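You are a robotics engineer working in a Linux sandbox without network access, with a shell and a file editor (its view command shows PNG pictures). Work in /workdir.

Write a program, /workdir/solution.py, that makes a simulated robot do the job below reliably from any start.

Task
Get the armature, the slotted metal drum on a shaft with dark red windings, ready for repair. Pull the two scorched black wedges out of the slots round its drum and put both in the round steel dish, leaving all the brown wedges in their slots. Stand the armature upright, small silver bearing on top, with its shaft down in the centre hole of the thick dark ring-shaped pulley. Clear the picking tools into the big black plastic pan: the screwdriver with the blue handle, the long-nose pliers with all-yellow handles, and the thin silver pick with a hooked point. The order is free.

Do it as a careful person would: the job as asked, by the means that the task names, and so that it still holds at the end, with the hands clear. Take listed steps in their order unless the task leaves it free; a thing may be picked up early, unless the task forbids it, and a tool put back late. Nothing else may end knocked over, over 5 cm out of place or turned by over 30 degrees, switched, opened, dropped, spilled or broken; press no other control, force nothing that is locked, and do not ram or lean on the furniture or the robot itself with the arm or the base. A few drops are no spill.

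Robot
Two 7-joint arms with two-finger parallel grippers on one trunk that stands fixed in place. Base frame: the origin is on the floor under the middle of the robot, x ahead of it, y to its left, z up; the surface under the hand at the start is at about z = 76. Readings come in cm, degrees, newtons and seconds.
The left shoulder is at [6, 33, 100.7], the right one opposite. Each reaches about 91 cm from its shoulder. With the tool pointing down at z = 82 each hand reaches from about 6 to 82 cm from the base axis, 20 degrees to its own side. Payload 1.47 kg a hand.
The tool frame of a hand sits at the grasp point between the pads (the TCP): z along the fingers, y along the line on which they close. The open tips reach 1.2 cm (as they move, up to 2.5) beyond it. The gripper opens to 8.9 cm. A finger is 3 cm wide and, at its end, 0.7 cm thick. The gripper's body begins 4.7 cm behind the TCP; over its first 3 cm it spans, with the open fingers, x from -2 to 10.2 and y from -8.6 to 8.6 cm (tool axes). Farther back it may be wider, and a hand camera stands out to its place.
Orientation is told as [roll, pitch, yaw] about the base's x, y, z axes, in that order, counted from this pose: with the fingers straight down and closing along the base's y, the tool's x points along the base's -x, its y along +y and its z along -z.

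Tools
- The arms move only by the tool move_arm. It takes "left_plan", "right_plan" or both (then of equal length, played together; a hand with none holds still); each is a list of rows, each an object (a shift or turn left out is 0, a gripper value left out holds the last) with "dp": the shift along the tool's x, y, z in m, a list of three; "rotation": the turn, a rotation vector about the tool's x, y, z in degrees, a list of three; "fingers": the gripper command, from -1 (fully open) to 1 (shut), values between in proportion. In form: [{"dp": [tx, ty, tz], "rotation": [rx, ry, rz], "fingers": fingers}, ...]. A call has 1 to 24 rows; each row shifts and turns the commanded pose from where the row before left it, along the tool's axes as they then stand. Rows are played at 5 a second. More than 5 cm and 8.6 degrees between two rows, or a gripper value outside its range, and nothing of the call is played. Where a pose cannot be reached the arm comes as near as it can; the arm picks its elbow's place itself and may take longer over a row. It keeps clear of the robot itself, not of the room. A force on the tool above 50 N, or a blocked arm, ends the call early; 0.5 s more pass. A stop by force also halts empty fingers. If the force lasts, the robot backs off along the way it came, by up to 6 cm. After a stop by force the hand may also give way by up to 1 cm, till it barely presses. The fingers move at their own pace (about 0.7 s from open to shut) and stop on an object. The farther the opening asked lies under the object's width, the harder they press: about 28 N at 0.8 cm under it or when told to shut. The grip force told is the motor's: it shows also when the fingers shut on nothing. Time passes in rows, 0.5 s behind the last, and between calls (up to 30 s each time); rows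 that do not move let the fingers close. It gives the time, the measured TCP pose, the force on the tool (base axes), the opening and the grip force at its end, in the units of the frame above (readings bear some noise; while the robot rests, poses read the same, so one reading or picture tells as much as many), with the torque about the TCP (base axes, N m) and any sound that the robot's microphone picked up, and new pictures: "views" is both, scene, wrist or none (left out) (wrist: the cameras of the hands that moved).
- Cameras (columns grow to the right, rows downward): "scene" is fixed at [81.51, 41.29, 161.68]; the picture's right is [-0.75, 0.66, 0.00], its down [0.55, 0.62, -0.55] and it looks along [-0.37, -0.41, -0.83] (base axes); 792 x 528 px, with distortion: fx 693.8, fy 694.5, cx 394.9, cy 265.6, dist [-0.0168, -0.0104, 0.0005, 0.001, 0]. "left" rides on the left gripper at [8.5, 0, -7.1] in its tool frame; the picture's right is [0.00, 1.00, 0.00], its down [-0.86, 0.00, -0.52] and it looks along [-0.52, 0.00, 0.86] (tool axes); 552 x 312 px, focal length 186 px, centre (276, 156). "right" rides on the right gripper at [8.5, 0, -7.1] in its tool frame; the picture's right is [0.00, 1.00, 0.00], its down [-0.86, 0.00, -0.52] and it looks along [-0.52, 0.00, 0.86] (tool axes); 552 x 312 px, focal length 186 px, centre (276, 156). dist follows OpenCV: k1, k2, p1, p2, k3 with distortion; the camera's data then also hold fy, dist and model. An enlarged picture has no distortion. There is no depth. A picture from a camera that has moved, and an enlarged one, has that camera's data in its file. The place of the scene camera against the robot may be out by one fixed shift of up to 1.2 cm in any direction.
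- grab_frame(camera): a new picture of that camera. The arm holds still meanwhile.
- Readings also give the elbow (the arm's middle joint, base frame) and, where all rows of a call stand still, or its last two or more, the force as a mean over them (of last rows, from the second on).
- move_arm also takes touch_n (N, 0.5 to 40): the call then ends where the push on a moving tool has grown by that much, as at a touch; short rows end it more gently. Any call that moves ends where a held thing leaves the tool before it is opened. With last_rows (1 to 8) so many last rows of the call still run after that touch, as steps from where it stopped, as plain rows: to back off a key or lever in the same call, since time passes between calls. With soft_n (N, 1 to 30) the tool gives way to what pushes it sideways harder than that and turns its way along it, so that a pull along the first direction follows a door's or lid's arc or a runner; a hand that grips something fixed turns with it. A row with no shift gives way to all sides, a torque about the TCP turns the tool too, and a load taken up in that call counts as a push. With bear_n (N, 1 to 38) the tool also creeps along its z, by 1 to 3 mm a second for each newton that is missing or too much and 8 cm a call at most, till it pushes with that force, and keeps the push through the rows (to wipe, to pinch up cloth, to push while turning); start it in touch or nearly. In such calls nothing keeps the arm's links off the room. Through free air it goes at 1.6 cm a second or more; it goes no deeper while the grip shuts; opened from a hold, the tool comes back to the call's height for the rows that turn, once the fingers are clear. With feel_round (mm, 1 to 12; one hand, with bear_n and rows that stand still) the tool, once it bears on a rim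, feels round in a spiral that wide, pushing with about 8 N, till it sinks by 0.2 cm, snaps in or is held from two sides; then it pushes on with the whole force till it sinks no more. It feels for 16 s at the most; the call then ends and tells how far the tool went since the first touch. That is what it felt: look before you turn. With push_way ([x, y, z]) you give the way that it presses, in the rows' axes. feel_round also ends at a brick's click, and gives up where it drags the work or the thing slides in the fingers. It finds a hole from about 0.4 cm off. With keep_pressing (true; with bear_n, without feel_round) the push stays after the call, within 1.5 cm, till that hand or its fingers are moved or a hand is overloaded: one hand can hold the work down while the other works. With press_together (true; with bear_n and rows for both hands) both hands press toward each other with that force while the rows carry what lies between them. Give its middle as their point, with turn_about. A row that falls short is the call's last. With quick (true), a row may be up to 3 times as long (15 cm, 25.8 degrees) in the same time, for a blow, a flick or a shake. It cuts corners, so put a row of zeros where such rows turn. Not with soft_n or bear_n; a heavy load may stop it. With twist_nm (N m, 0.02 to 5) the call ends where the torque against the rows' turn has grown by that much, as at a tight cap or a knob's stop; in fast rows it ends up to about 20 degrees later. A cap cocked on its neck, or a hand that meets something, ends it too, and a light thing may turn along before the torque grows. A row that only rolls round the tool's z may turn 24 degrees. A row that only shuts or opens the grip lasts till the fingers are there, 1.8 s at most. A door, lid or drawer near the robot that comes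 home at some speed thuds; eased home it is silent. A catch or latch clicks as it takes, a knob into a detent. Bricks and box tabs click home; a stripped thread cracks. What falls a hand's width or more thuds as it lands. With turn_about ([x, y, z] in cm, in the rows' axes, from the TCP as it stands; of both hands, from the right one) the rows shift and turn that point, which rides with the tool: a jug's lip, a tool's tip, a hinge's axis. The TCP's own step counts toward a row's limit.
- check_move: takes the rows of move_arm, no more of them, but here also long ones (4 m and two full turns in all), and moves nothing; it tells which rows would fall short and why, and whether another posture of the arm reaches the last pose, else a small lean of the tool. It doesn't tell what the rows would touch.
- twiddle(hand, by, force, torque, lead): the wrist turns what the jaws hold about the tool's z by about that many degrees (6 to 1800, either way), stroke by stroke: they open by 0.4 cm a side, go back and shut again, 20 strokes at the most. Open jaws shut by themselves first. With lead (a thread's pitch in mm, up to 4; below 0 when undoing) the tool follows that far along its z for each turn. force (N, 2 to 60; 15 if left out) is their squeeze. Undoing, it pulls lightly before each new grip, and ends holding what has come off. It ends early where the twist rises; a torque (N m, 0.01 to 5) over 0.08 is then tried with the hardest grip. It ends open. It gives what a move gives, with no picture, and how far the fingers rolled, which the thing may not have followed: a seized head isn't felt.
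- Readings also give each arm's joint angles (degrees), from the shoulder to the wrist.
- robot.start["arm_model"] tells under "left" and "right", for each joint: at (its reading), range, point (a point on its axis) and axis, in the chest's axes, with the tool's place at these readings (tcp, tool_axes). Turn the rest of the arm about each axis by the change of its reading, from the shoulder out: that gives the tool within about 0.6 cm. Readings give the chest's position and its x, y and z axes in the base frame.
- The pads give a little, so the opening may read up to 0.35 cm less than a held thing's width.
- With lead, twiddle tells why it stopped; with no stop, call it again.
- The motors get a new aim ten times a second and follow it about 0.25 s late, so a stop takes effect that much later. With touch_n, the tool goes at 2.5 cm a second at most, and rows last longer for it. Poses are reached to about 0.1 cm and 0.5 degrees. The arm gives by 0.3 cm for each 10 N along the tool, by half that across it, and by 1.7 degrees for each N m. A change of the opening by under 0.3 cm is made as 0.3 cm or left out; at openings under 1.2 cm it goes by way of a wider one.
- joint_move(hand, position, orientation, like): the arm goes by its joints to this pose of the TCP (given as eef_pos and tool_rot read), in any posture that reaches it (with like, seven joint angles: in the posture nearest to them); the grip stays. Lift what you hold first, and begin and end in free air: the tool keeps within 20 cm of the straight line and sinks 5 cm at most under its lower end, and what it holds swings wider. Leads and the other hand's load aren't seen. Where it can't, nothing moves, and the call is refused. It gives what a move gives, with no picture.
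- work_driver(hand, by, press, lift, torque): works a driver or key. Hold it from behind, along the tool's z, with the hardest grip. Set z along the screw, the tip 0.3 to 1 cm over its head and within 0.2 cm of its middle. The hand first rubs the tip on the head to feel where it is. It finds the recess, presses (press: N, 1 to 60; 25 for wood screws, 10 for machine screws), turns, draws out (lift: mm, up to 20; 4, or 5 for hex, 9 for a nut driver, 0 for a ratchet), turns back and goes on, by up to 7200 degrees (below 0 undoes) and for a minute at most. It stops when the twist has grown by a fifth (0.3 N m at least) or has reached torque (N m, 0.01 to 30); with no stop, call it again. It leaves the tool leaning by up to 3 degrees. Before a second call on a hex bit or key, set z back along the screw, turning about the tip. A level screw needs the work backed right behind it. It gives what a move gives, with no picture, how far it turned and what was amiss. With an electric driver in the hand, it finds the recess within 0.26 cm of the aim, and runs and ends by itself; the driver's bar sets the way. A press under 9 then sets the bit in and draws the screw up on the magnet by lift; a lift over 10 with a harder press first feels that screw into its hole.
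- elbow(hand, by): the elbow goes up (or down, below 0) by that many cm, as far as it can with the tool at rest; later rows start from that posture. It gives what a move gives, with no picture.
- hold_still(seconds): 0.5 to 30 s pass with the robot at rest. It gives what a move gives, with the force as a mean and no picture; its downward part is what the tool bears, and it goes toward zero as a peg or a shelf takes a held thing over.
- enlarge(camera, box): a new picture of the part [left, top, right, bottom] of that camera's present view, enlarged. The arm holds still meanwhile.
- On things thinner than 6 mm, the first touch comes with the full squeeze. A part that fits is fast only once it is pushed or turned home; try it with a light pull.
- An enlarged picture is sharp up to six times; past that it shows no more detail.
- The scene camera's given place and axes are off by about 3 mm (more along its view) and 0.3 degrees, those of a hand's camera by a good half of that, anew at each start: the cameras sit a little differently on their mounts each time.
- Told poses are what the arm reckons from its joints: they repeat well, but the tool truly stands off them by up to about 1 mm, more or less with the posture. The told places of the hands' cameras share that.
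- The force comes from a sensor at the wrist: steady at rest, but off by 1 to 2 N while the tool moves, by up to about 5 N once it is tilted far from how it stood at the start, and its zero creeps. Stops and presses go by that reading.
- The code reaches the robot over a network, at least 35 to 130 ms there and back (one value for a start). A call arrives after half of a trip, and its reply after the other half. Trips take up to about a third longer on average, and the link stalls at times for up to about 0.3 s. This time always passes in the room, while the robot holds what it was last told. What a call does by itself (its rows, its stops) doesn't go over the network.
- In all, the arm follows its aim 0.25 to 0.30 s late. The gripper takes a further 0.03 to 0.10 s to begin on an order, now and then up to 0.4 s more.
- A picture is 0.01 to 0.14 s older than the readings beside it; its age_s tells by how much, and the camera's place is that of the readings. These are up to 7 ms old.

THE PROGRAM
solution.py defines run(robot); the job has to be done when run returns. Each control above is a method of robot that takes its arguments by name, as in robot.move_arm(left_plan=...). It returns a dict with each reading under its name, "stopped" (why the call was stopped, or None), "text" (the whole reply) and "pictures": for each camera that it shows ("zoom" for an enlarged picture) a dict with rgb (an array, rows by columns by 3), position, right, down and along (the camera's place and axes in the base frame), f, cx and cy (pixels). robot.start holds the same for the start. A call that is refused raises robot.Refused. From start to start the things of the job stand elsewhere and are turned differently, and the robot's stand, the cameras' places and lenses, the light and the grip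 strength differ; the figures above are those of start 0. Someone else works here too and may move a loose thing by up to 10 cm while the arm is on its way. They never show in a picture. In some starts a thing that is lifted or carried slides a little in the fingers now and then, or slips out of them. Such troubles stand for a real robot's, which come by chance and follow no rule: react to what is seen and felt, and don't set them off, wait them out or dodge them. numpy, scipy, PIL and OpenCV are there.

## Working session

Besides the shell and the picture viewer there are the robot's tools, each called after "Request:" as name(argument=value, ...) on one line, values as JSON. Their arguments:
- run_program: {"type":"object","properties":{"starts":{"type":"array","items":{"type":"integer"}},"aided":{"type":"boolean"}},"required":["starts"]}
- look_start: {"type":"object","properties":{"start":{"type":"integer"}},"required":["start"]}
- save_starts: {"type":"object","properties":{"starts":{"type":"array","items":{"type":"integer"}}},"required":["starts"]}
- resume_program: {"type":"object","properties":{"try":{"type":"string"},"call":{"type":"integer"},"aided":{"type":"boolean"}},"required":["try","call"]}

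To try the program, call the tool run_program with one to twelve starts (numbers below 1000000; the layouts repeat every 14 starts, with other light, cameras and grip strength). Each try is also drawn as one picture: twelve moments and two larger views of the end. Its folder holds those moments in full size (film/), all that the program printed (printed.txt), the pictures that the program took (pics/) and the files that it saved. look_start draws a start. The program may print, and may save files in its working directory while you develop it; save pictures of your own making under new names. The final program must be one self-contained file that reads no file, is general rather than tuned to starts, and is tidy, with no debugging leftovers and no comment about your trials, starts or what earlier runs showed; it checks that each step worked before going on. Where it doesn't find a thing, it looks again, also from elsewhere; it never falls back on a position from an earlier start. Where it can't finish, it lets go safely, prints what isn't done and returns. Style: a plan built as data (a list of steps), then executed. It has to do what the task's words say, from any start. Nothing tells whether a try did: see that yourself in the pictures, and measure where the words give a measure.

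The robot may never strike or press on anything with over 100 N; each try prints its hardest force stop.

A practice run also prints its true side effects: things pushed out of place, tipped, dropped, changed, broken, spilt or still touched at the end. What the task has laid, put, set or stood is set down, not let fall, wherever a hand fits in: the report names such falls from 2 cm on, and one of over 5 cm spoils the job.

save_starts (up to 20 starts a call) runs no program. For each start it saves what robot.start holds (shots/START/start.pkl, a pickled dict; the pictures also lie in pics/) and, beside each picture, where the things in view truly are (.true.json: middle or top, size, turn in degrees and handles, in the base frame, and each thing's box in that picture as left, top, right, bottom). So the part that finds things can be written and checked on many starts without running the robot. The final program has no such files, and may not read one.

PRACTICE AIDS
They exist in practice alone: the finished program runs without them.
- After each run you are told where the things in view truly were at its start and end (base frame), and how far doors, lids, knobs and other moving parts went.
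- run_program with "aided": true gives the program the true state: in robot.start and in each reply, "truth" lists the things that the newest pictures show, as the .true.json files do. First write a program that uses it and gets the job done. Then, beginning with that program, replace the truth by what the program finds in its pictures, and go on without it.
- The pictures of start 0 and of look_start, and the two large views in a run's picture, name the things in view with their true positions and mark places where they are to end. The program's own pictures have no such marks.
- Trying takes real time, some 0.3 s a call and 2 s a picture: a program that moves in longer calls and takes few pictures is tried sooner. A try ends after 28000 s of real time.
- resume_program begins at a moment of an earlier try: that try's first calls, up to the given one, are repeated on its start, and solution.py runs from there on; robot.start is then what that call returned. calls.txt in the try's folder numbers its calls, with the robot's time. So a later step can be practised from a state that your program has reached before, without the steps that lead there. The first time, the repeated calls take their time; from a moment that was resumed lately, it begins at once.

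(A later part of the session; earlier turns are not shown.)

```bash
cd /workdir && cat src/h_job.py src/i_plan.py; cat dev/probe.py
```

```text
# --------------------------------------------------------------------------- the work

ARMATURE_WEIGHT = 5.0
LANES = {"screwdriver": (0.0, 1.2), "pliers": (1.8, -3.0), "pick": (0.0, 4.4)}     # along and across the pan


def berths(name, holder, occupied):
    """The poses in which a thing's middle may be laid in the pan or the dish."""
    if name == "wedge":
        spot = at_height(holder.p, DISH_FLOOR) + 2.2 * heading(-90 + 180 * occupied + 90 * (occupied // 2))
        return [Pose(spot, turn(UP, yaw)) for yaw in range(0, 360, 45)]
    R = turn(UP, wrap(azimuth_of(holder.R[:, 0]) - 45, 180) + 45)
    along, across = LANES[name]
    return [Pose(at_height(holder.p, TABLE + 0.4) + across * R[:, 1] + along * way[:, 0], way) for way in (R, rolled(R))]


Load = namedtuple("Load", "name hand width trail")      # the trail leads from where the thing can be put back


class Job:
    def __init__(self, robot):
        self.rig = Rig(robot)
        self.eyes = Eyes(self.rig)
        self.load = None
        self.tried = []             # the ways begun so far; a new try prefers another
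        self.pulled = 0             # wedges that are out of their slots,
        self.laid = 0               # that have been set down in the dish,
        self.in_dish = 0            # and that were last seen there
        self.tried_slots = []       # directions from the armature's axis in which the fingers have been at work
        self.mishaps = []           # where a wedge may lie loose, the latest place first

    # ----- shared moves

    def begin(self, topic, routes):
        """Bring a hand to the start of the best route, with the other one out of the way."""
        def repeats(route):
            return self.tried.count((topic, route.hand, route.detail[:-1]))

        routes = [route._replace(cost=route.cost + 3 * repeats(route)) for route in routes]
        route = self.rig.begin(routes, lambda route: self.rig.park(OTHER[route.hand]))
        self.tried.append((topic, route.hand, route.detail[:-1]))
        return route

    def feel(self, hand, pose, force=3.0, step=0.3):
        """Creep to a pose; gives how far short of it a touch ended the move."""
        self.rig.slide(hand, [pose], step=step, swing=3.0, touch_n=force)
        return float(np.linalg.norm(self.rig.pose(hand).p - pose.p))

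    def approach(self, hand, pose):
        if self.feel(hand, pose, 4.0, 1.5) > 1.0:
            raise Setback("the hand met something on its way")

    def clasp(self, hand, width, slack):
        got = self.rig.set_opening(hand, 0)
        if abs(got - width) > slack:
            self.rig.set_opening(hand, got + 1.2)
            raise Setback(f"the fingers closed to {got:.2f} cm, not on something {width} cm wide")
        return got

    def note_whereabouts(self):
        """Remember that the load has come down below the hand."""
        below = level(self.rig.pose(self.load.hand).p, TABLE)
        self.eyes.known[self.load.name] = below
        if self.load.name in ("wedge", "armature"):
            self.mishaps.insert(0, below.p)

    def check_hold(self, stopped):
        name, hand, width, _ = self.load
        if "left the tool" in (stopped or "") or self.rig.opening(hand) < 0.6 * width - 0.03:
            self.note_whereabouts()
            self.load = None
            raise Setback(f"the {name} slipped out of the fingers")

    def carry(self, poses, step=2.5):
        hand = self.load.hand
        stopped = self.rig.slide(hand, poses, step=step)
        self.check_hold(stopped)
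        if stopped or not self.rig.is_at(hand, poses[-1], within=1.0):
            self.load.trail.extend(poses[:np.argmin([distance(pose, self.rig.pose(hand)) for pose in poses])])
            raise Setback(f"the carry fell short: {stopped or 'out of reach'}")
        self.load.trail.extend(poses)

    def lower(self, depth, force):
        """Take the load down till it rests, about depth lower; gives by how much it came to rest too high."""
        start = self.rig.pose(self.load.hand)
        self.check_hold(self.rig.slide(self.load.hand, [shifted(start, -(depth + 1.2) * UP)], step=0.35, touch_n=force))
        return depth - start.p[2] + self.rig.pose(self.load.hand).p[2]

    def let_go(self, hand, spread):
        self.rig.set_opening(hand, min(FULL_OPENING, self.rig.opening(hand) + spread))
        self.load = None

    def put_back(self):
        """Take the load back the way it came, and set it down."""
        hand, trail = self.load.hand, self.load.trail
        self.rig.slide(hand, trail[:0:-1], step=1.5, swing=6.0, touch_n=10.0)
        here = self.rig.pose(hand)
        self.feel(hand, Pose(at_height(here.p, TABLE + 1.5), here.R), 3.0)
        self.note_whereabouts()
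        self.let_go(hand, 1.3)

    def withdraw(self):
        """Put down what is still held, and bring both hands up clear of everything."""
        if self.load:
            self.put_back()
        for hand in SIDE:
            here = self.rig.pose(hand)
            if here.p[2] < CRUISE - 1:
                if self.rig.is_gripping(hand):
                    self.let_go(hand, 1.6)
                away = unit(UP - here.R[:, 2]) if here.R[2, 2] < -0.8 else -here.R[:, 2]
                self.rig.slide(hand, [shifted(here, 7 * away)], step=1.5)
                self.rig.rise(hand)

    def lay_in(self, holder, berth):
        """Set the load down at the berth that it has been brought over, following the holder if that has moved."""
        name, hand = self.load.name, self.load.hand
        for _ in range(3 if holder else 0):
            options = berths(name, self.eyes.follow(holder, hand), self.laid)
            before, berth = berth, max(options, key=lambda option: option.R[:, 0] @ berth.R[:, 0])
            if flat_distance(before.p, berth.p) < 0.5:
                break
            self.carry([carried(self.rig.pose(hand), before, berth)])
        if not -1.1 < self.lower(CARRY - berth.p[2], 1.5 if name == "wedge" else 4.0) < 2.8:
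            self.eyes.known.pop(holder, None)
            raise Setback(f"the {name} did not come down where it should")
        if name == "wedge" and not holder:
            self.note_whereabouts()
        self.let_go(hand, 1.4 if name == "wedge" else 0.9)
        self.eyes.known[name] = Pose(berth.p - GRIPS[name].middle * berth.R[:, 0], berth.R)
        self.laid += holder == "dish"

    # ----- things that lie flat

    def pinch(self, name, hand, grasp, station, floor):
        """Feel down to the bench on both sides of a thing, and shut the fingers on it."""
        rig, grip = self.rig, GRIPS[name]
        width, lever = grip.widths[station], abs(grip.stations[station]) + FINGER_WIDTH / 2
        opening = rig.set_opening(hand, width + grip.spread + lever * np.radians(self.eyes.gapes.get(name, 0)))
        growth = tip_reach(width) - tip_reach(opening)
        on_mat = backed(grasp, -growth)
        self.approach(hand, shifted(on_mat, 3.5 * UP))
        self.feel(hand, shifted(on_mat, -0.9 * UP))
        if MAT + rig.pose(hand).p[2] - on_mat.p[2] > floor + grip.highest:
            raise Setback(f"the fingers did not get down beside the {name}")
        rig.slide(hand, [shifted(backed(rig.pose(hand), growth), -grip.press * UP)])
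        self.load = Load(name, hand, self.clasp(hand, width, grip.slack), [rig.pose(hand)])

    def fetch(self, name, holder):
        """Pick a thing up and lay it in the holder, or half way there if no one hand reaches both."""
        rig, eyes = self.rig, self.eyes
        thing, places = eyes.known[name], berths(name, eyes.recall(holder), self.laid)
        dish, armature = eyes.recall("dish"), eyes.known.get("armature")
        try:
            route = self.begin(name, fetch_routes(rig, name, thing, places, dish, armature))
        except OutOfReach:
            holder, spot = None, eyes.bare_spot()
            places = [Pose(spot, turn(UP, yaw)) for yaw in (0, 180)]
            route = self.begin(name, fetch_routes(rig, name, thing, places, dish, armature))
        hand, how = route.hand, route.detail
        berth = max(places, key=lambda place: place.R[:, 0] @ turn(UP, how.yaw) @ thing.R[:, 0])

        rig.set_opening(hand, FULL_OPENING)
        self.approach(hand, route.poses[1])
        seen = eyes.confirm(name, hand)
        swivel = wrap(azimuth_of(seen.R[:, 0]) - azimuth_of(thing.R[:, 0]), SHAPES[name].period)
        if has_moved(thing, seen) or abs(swivel) > 15:
            raise Setback(f"the {name} has been moved")
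        thing = Pose(seen.p, turn(UP, swivel) @ thing.R)
        grasp = flat_grasp(name, thing, how)
        floor = DISH_FLOOR if flat_distance(grasp.p, dish.p) < extent("dish") - 1 else TABLE
        self.pinch(name, hand, grasp, how.station, floor)
        self.carry(flat_carry(name, thing, rig.pose(hand), berth, how.yaw - swivel, dish))
        self.lay_in(holder, berth)

    def tool_is_in_pan(self, name):
        tool, pan = self.eyes.find(name), self.eyes.recall("pan")
        if flat_distance(tool.p, pan.p) < 25:
            pan = self.eyes.find("pan")
        along, across, _ = (tool.p + GRIPS[name].middle * tool.R[:, 0] - pan.p) @ pan.R
        return abs(along) < 9.5 and abs(across) < 6.8

    def clear_tool(self, name):
        self.fetch(name, "pan")

    # ----- the armature

    def armature_stands(self):
        return self.eyes.is_in_pulley(self.eyes.find("armature"))

    def take_armature(self, route):
        """Grip the armature by its drum and see that it comes up; gives where it lay and the grasp."""
        rig, hand = self.rig, route.hand
        rig.set_opening(hand, FULL_OPENING)
        self.approach(hand, route.poses[1])
        armature = self.eyes.armature_at(hand, self.eyes.known["armature"], 0.3)
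        if has_moved(self.eyes.known["armature"], armature):
            raise Setback("the armature has been moved")
        grasp = drum_grasp(armature, route.detail)
        self.approach(hand, backed(grasp, 5.5))
        unladen = rig.rest(hand)
        if self.feel(hand, grasp) > 0.6:
            raise Setback("the fingers met something on the way down")
        self.load = Load("armature", hand, self.clasp(hand, 2 * DRUM_RADIUS, 0.4), [grasp])
        self.tried_slots, self.eyes.overview = [], []
        self.carry([shifted(grasp, 0.9 * UP)], step=0.3)
        if (unladen - rig.rest(hand))[2] < 0.65 * ARMATURE_WEIGHT:
            raise Setback("the armature slid in the fingers instead of coming up")
        return armature, grasp

    def right_armature(self):
        """Lay the armature down again in the open, in a way from which it can be stood."""
        pulley = self.eyes.recall("pulley")
        route = self.begin("righting", righting_routes(self.rig, self.eyes.known["armature"], pulley))
        armature, grasp = self.take_armature(route)
        self.carry(tipping_carry(self.rig.arms[route.hand], armature, grasp, pulley, route.detail))
        held = carried(armature, grasp, self.rig.pose(route.hand))
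        self.lower(held.p[2] - LYING, 4.0)
        self.let_go(route.hand, FULL_OPENING)
        self.eyes.known["armature"] = Pose(at_height(held.p, LYING), held.R)

    def turn_armature(self, out):
        """Turn the seated armature so that the slot at `out` faces the hands, or as far as one grip goes."""
        armature, pulley = level(self.eyes.known["armature"].p, SEATED), self.eyes.known["pulley"]
        route = self.begin("turning", turning_routes(self.rig, armature, pulley, out))
        self.carry(turning_carry(*self.take_armature(route), route.detail.yaw))
        self.lower(0.9, 4.0)
        self.let_go(route.hand, FULL_OPENING)

    def stand_armature(self):
        rig, eyes = self.rig, self.eyes
        if eyes.known["armature"].R[2, 2] < -0.3:
            return self.right_armature()
        wedges, pulley = eyes.wedges(2 - self.pulled), eyes.recall("pulley")
        try:
            route = self.begin("armature", stand_routes(rig, eyes.known["armature"], pulley, wedges))
        except OutOfReach:
            return self.right_armature()
        hand = route.hand
        armature, grasp = self.take_armature(route)
        self.carry(tipping_carry(rig.arms[hand], armature, grasp, pulley, route.detail))

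        pulley = eyes.follow("pulley", hand)
        here = rig.pose(hand)
        held = eyes.armature_at(hand, carried(armature, grasp, here), 1.5)
        held = Pose(held.p, frame(held.R[:, 2], -here.R[:, 2]))
        above = carried(here, held, Pose(at_height(pulley.p, OVER_PULLEY), frame(UP, held.R[:, 0])))
        self.carry([Pose(at_height(here.p, above.p[2]), above.R), above])
        if not -1.1 < self.lower(OVER_PULLEY - SEATED, 4.0) < 1.2:
            eyes.known.pop("pulley")
            raise Setback("the shaft missed the hole")
        self.let_go(hand, FULL_OPENING)
        eyes.known["armature"] = level(pulley.p, SEATED)

    # ----- the wedges

    def dish_holds(self, count):
        if self.pulled >= count:
            self.in_dish = self.eyes.wedges_in_dish()
        return self.in_dish >= count

    def loose_wedge(self):
        """Whether a wedge lies loose at the place of some mishap."""
        return any(self.eyes.loose_wedge(place) for place in self.mishaps[:3])

    def clear_wedge(self, _count):
        """Bring one more wedge to the dish: one that has fallen, else one from its slot."""
        if self.pulled > self.in_dish and self.loose_wedge():
            return self.fetch("wedge", "dish")
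        if self.pulled == 2:
            raise Lost("a wedge is nowhere to be seen")
        if not self.armature_stands():
            return self.stand_armature()
        wedges = self.eyes.wedges(1, self.tried_slots)
        if wedges:
            try:
                return self.pull_wedge(wedges[0])
            except OutOfReach:
                self.withdraw()
        elif self.pulled == self.in_dish and self.loose_wedge():
            self.pulled += 1
            return self.fetch("wedge", "dish")
        self.turn_armature(wedges[0] if wedges else heading(WEDGES_FACE + 150))

    def steady(self, hand, other_heading):
        """Take the armature by its bearing, if that is within reach."""
        try:
            route = self.rig.begin(steady_routes(self.rig, hand, level(self.eyes.known["armature"].p, SEATED), other_heading))
        except OutOfReach:
            return
        self.rig.set_opening(hand, 4.4)
        self.approach(hand, route.poses[1])
        if self.feel(hand, route.poses[2]) > 0.8:
            raise Setback("the fingers met something on the way to the bearing")
        self.clasp(hand, 2.4, 0.45)

    def pull_wedge(self, out):
        rig, eyes = self.rig, self.eyes
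        berth = berths("wedge", eyes.recall("dish"), self.laid)[0]
        route = self.begin("pull", pull_routes(rig, level(eyes.known["armature"].p, SEATED), unit(out * [1, 1, 0]), berth.p))
        hand = route.hand
        rig.set_opening(hand, FULL_OPENING)
        self.approach(hand, route.poses[1])
        self.steady(OTHER[hand], azimuth_of(-out))
        self.tried_slots.append(out)
        slots = eyes.slots_from(hand, 30)
        if not slots or slots[0].score < 0.6 * SURE_OF_WEDGE:
            raise Setback("the wedge is not where it seemed to be")
        out = unit(slots[0].way * [1, 1, 0])
        grasp = wedge_grasp(level(eyes.known["armature"].p, SEATED), out, route.detail)
        rig.set_opening(hand, 1.7)
        self.approach(hand, backed(grasp, 1.6))
        self.feel(hand, backed(grasp, -0.8), 1.5, 0.2)
        rig.slide(hand, [backed(rig.pose(hand), 0.14)])
        width = self.clasp(hand, 0.25, 0.19)

        way = wedge_carry(rig.pose(hand), out, berth.p, route.poses[-1].R)
        rig.slide(hand, way[:1], step=0.2)
        if rig.opening(hand) < 0.5 * width:
            self.mishaps.insert(0, rig.pose(hand).p + 4 * out)
            raise Setback("the fingers slid off the wedge")
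        self.pulled, self.load = self.pulled + 1, Load("wedge", hand, width, [])
        self.carry(way[1:])
        self.load.trail.clear()
        self.lay_in("dish", berth)

# --------------------------------------------------------------------------- the plan

Step = namedtuple("Step", "goal check action arguments")
PLAN = [
    Step("the armature stands upright in the pulley", Job.armature_stands, Job.stand_armature, ()),
    Step("one scorched wedge lies in the dish", Job.dish_holds, Job.clear_wedge, (1,)),
    Step("both scorched wedges lie in the dish", Job.dish_holds, Job.clear_wedge, (2,)),
    Step("the pick lies in the pan", Job.tool_is_in_pan, Job.clear_tool, ("pick",)),
    Step("the screwdriver lies in the pan", Job.tool_is_in_pan, Job.clear_tool, ("screwdriver",)),
    Step("the pliers lie in the pan", Job.tool_is_in_pan, Job.clear_tool, ("pliers",)),
    Step("both scorched wedges still lie in the dish", Job.dish_holds, Job.clear_wedge, (2,)),
    Step("the armature still stands in the pulley", Job.armature_stands, Job.stand_armature, ()),
]
TRIES, PASSES = 6, 2


def carry_out(job, step):
    """Act till the step's check holds; gives whether it does."""
    tries = 0
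    while tries <= TRIES:
        try:
            if step.check(job, *step.arguments):
                return True
            if tries < TRIES:
                step.action(job, *step.arguments)
        except Setback as setback:
            print(f"Setback on the way to '{step.goal}': {setback}.")
            tries += 2 * isinstance(setback, Lost)
        with suppress(Setback):
            job.withdraw()
        tries += 1
    return False


def run(robot):
    job = Job(robot)
    for _ in range(PASSES):
        undone = [step for step in PLAN if not carry_out(job, step)]
        if not undone:
            break
    for hand in SIDE:
        with suppress(Setback):
            job.rig.park(hand)
    print("Not done: " + "; ".join(step.goal for step in undone) + "." if undone else "The job is done.")

# ===== DEV PROBE (not part of the final program)
import pickle, time as _time, sys as _sys
NAMES = dict(pliers='long nose pliers', pick='hook pick', pan='drain pan', dish='steel parts dish', pulley='pulley bore', wedge='scorched slot wedge')
def LOG(*a): print(*[np.round(x, 2).tolist() if isinstance(x, (float, np.floating, np.ndarray)) else x for x in a], file=open('log.txt', 'a'))
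def true_pose(name, t):
    c = np.array(t.get('centre', t.get('top')), float); R = turn(UP, t['yaw'])
    if name in ('armature', 'wedge'): R = R @ turn([0, 1, 0], t['tilt'])
    if name == 'pliers': c = c + R @ [2.23, 0.68, 0.1]
    if name == 'pick': c = c + R @ [-0.35, -0.33, 0]
    return Pose(c, R)
class DEV: n = 0; truth = {}; wedges = []; last = None; rig = None; ctx = ''
_call = Rig.call
def call(self, control, **a):
    DEV.rig = self
    try: r = _call(self, control, **a)
    except Setback as e: LOG('  REFUSED', str(e)[:150]); raise
    if r.get('stopped') and 'as much as was asked' not in r['stopped']: LOG('  STOP', r['stopped'][:90])
    if control in ('grab_frame', 'enlarge'):
        DEV.last = r
        tr = r.get('truth', [])
        for t in tr:
            if 'yaw' in t and t['name'] not in ('slot wedge', 'scorched slot wedge', 'wire scrap', 'screw'):
                o = DEV.truth.get(t['name']); c = t.get('centre', t.get('top'))
                if o and np.linalg.norm(np.subtract(o.get('centre', o.get('top')), c)) > 0.6: LOG('   ~', t['name'], o.get('centre', o.get('top')), o['yaw'], '->', c, t['yaw'], t.get('tilt'))
                DEV.truth[t['name']] = t
        DEV.wedges = [t for t in tr if t['name'] == 'scorched slot wedge']
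    return r
Rig.call = call
_vinit = View.__init__
def vinit(self, picture, screens=()):
    _vinit(self, picture, screens)
    if len(screens):
        DEV.n += 1; self.id = DEV.n
        f = _sys._getframe(2); names = []
        while f and len(names) < 5: names.append(f.f_code.co_name + ':' + str(f.f_locals.get('name', '')) ); f = f.f_back
        pic = dict(picture); pic['rgb'] = cv2.imencode('.png', picture['rgb'][..., ::-1])[1]
        pickle.dump(dict(pic=pic, screens=screens, truth=dict(DEV.truth), seen=[t['name'] for t in DEV.last.get('truth', [])], wedges=DEV.wedges, ctx=names, poses={h: tuple(DEV.rig.pose(h)) for h in SIDE}, open={h: DEV.rig.opening(h) for h in SIDE}), open('v%03d.pkl' % DEV.n, 'wb'))
View.__init__ = vinit
def err(name, pose):
    t = DEV.truth.get(NAMES.get(name, name))
    if name == 'wedge': t = min(DEV.wedges, key=lambda t: flat_distance(t['centre'], pose.p), default=None)
    if not t: return ['at', pose.p]
    tp = true_pose(name, t)
    b = DEV.truth.get('armature bearing')
    if name == 'armature' and b and abs(np.linalg.norm(np.subtract(b['centre'], tp.p)) - 4.35) < .4: tp = Pose(tp.p, frame(np.subtract(b['centre'], tp.p), [1, .1, 0]))
    if name == 'armature': return ['err', pose.p - tp.p, round(float(np.degrees(np.arccos(min(1, pose.R[:, 2] @ tp.R[:, 2])))), 1)]
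    return ['err', (pose.p - tp.p)[:2], round(float(wrap(azimuth_of(pose.R[:, 0]) - t['yaw'] if name != 'wedge' else azimuth_of(pose.R[:, 0]) - azimuth_of(tp.R[:, 2]), SHAPES[name].period or 1e-3)))]
def logged(fn, fmt):
    def g(*a, **k):
        r = fn(*a, **k); x = fmt(r, *a, **k)
        if x: LOG(*x)
        return r
    return g
measure_flat = logged(measure_flat, lambda r, name, v, g: _sys._getframe(2).f_code.co_name != '<genexpr>' and ['  v%d' % DEV.n, name, float(r.score), *err(name, r.pose), ' '.join('%.2f' % c for c in DEV.cov) if SHAPES[name].tells else ''])
pose_armature = logged(pose_armature, lambda r, *a: ['  v%d' % DEV.n, 'armature', float(r.score), *err('armature', r.pose)])
measure_armature = logged(measure_armature, lambda r, *a: _sys._getframe(2).f_code.co_name == 'armature_at' and ['  v%d' % DEV.n, 'armature_at', float(r.score), *err('armature', r.pose)])
def _ws(r, view, arm):
    d, sg = r; R = frame(arm.R[:, 2], view.eye - arm.p); t = DEV.truth.get('armature')
    tw = [round(azimuth_of((np.array(w['centre']) - t['centre']) @ R)) for w in DEV.wedges if t and np.linalg.norm(np.array(w['centre']) - t['centre']) < 4.5]
    return ['  signs', ' '.join('%d:%.2f' % (azimuth_of(x @ R), y) for x, y in zip(d, sg)), 'true', tw]
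_cov = tell_margins
def tell_margins(*a):
    DEV.cov = _cov(*a); return DEV.cov
spot_wedges = logged(spot_wedges, lambda r, v, c, *a: ['  v%d' % DEV.n, 'wedges', *[(round(float(x.score), 2), x.pose.p[:2].round(1).tolist()) for x in r], 'true', [w['centre'] for w in DEV.wedges]])
wedge_signs = logged(wedge_signs, _ws)
Job.begin = logged(Job.begin, lambda r, self, topic, routes: ['ROUTE', topic, r.hand, tuple(r.detail), 't', round(self.rig.now['time_s'])])
Job.feel = logged(Job.feel, lambda r, self, hand, *a: r > 0.15 and ['  feel', hand, r, 'z', self.rig.pose(hand).p[2]])
Job.clasp = logged(Job.clasp, lambda r, self, hand, *a: ['  clasp', hand, r, 'N', self.rig.now[hand + '_finger_force']])
Job.lower = logged(Job.lower, lambda r, self, depth, *a: ['  lower', self.load.name, 'high by', r])
Rig.rest = logged(Rig.rest, lambda r, *a: ['  rest', r])
Eyes.survey = logged(Eyes.survey, lambda r, self, k: ['SURVEY', k])
_print = print
def print(*a, **k):
    if 'file' not in k: LOG('PRINT', *a)
    _print(*a, **k)
best_flat = logged(best_flat, lambda r, name, v, *a: ['  v%d' % DEV.n, name, float(r.score), *err(name, r.pose)])
```

```bash
cd /workdir && cp -r src /tmp/src_backup_0150 && awk 'length>120{print FILENAME":"FNR": "$0}' src/*.py; cat dev/ed.py; which pyflakes flake8 pycodestyle black 2>/dev/null; python3 -m pyflakes --version 2>&1 | head -1
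```

```text
src/d_vision.py:57:         rgb = cv2.remap(blurred(self.rgb, 0.4 * fineness), pixels, None, cv2.INTER_LINEAR, borderMode=cv2.BORDER_REPLICATE)
src/d_vision.py:65:         odd = colour - cv2.medianBlur(np.clip(colour * 60, 0, 255).astype(np.uint8), 2 * int(1.6 * scale) + 1) / np.float32(60)
src/d_vision.py:74:             "sooty": ramp(np.linalg.norm(odd, axis=2), 0.2, 0.6) * ramp(odd[..., 0], -0.1, -0.35) * ramp(warm, 0.5, 0.35),
src/d_vision.py:121:         body=[(0, 0), (0, 0.7), (-0.7, 1), (-1.6, 0.87), (-3.2, 1.1), (-5.5, 1.3), (-7, 1.15), (-7.85, 0.6), (-7.85, 0)],
src/d_vision.py:197:     return across, weights, (inside / max(1, inside.sum())).astype(np.float32), (around / around.sum()).astype(np.float32)
src/d_vision.py:201:     return cv2.filter2D(np.ascontiguousarray(image, np.float32), -1, np.ascontiguousarray(kernel), borderType=cv2.BORDER_CONSTANT)
src/e_armature.py:62:     windings = np.vstack([on_cylinder(r, s, angles) for r, s in ((2.1, 1.8), (2.8, 1.8), (3.05, 1.35), (3.05, -1.7), (2.4, -2.1))])
src/e_armature.py:63:     metal = np.vstack([on_cylinder(r, s, angles) for r, s in ((3.8, 0.5), (3.8, -0.7), (3.55, 0.95), (3.55, -1.2), (1.1, 4.4))])
src/e_armature.py:65:     return [marks @ R.T for marks in (edges[seen], ways[seen], windings[unhidden(windings, eye)], metal[unhidden(metal, eye)])]
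src/e_armature.py:78:         return (local[..., 0] + 1j * local[..., 1]) / local[..., 2] * np.linalg.norm(self.plane.p - self.eye) * self.scale + self.middle * (1 + 1j)
src/e_armature.py:85:         return self.read(self.maps[colour], points).sum(axis=1) / np.maximum(self.read(self.clear, points).sum(axis=1), 0.5 * points.shape[1])
src/e_armature.py:100:         edges = blurred(edges.real.copy(), blur * portrait.scale) + 1j * blurred(edges.imag.copy(), blur * portrait.scale)
src/e_armature.py:109:                       + 0.35 * (portrait.share("wine", places + windings @ spins) - portrait.share("wine", places + metal @ spins)))
src/e_armature.py:161:     groove = np.minimum(np.roll(flank[0], 5, axis=0), np.roll(flank[0], -5, axis=0)).mean(axis=1) - flank[0].mean(axis=1)
src/e_armature.py:162:     slots = [k for k in range(5, len(angles) - 5) if groove[k] >= max(0.15, groove[max(5, k - 9):min(k + 10, len(angles) - 5)].max())]
src/f_routes.py:165:                 routes.append(extended(route, carry + [shifted(seated, (OVER_PULLEY - SEATED) * UP), seated], cost, how))
src/f_routes.py:219:         carry = wedge_carry(grasp, out, berth, leaning(outward + 20 * (not lean) * np.sign(wrap(azimuth_of(-out) - outward)), lean))
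src/g_eyes.py:13:     outline = [(inner, tip), (inner + 1, tip), (inner, tip - 4), (inner + 3.6, tip - 4), (inner + 4.2, -4.7), (inner, -4.7)]
src/g_eyes.py:62:         point = centre if camera == "scene" else carried(Pose(centre, np.eye(3)), self.rig.pose(camera), self.first_poses[camera]).p
src/g_eyes.py:68:         reply = self.rig.call("enlarge", camera=camera, box=np.concatenate([corner, corner + part * size]).round(1).tolist())
src/g_eyes.py:111:         sightings = [s for s in spot_flat(name, views, centre, radius, count * (3 if SHAPES[name].tells else 1)) if s.score > 0.2]
src/g_eyes.py:208:         return best_first(Slot(sign, way) for sign, way in zip(signs, directions) if way @ R[:, 0] > np.cos(np.radians(within)))
src/g_eyes.py:236:                 if score - 0.2 * sum(way @ other > 0.985 for other in empty) >= SURE_OF_WEDGE and all(way @ other < 0.93 for other in found):
src/g_eyes.py:265:             room = np.minimum(room, np.linalg.norm(patch.points - level(self.recall(name).p, TABLE).p, axis=-1) - extent(name))
src/h_job.py:16:     return [Pose(at_height(holder.p, TABLE + 0.4) + across * R[:, 1] + along * way[:, 0], way) for way in (R, rolled(R))]
src/h_job.py:290:             route = self.rig.begin(steady_routes(self.rig, hand, level(self.eyes.known["armature"].p, SEATED), other_heading))
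src/h_job.py:302:         route = self.begin("pull", pull_routes(rig, level(eyes.known["armature"].p, SEATED), unit(out * [1, 1, 0]), berth.p))
def edit(p,*pairs):
    p='/workdir/src/'+p; s=open(p).read()
    for a,b in pairs:
        if isinstance(a,tuple):
            i=s.index(a[0]); j=s.index(a[1],i) if a[1] else len(s); s=s[:i]+b+s[j:]
        else:
            assert a in s,(p,a); s=s.replace(a,b)
    open(p,'w').write(s)
python3.13: No module named pyflakes
```

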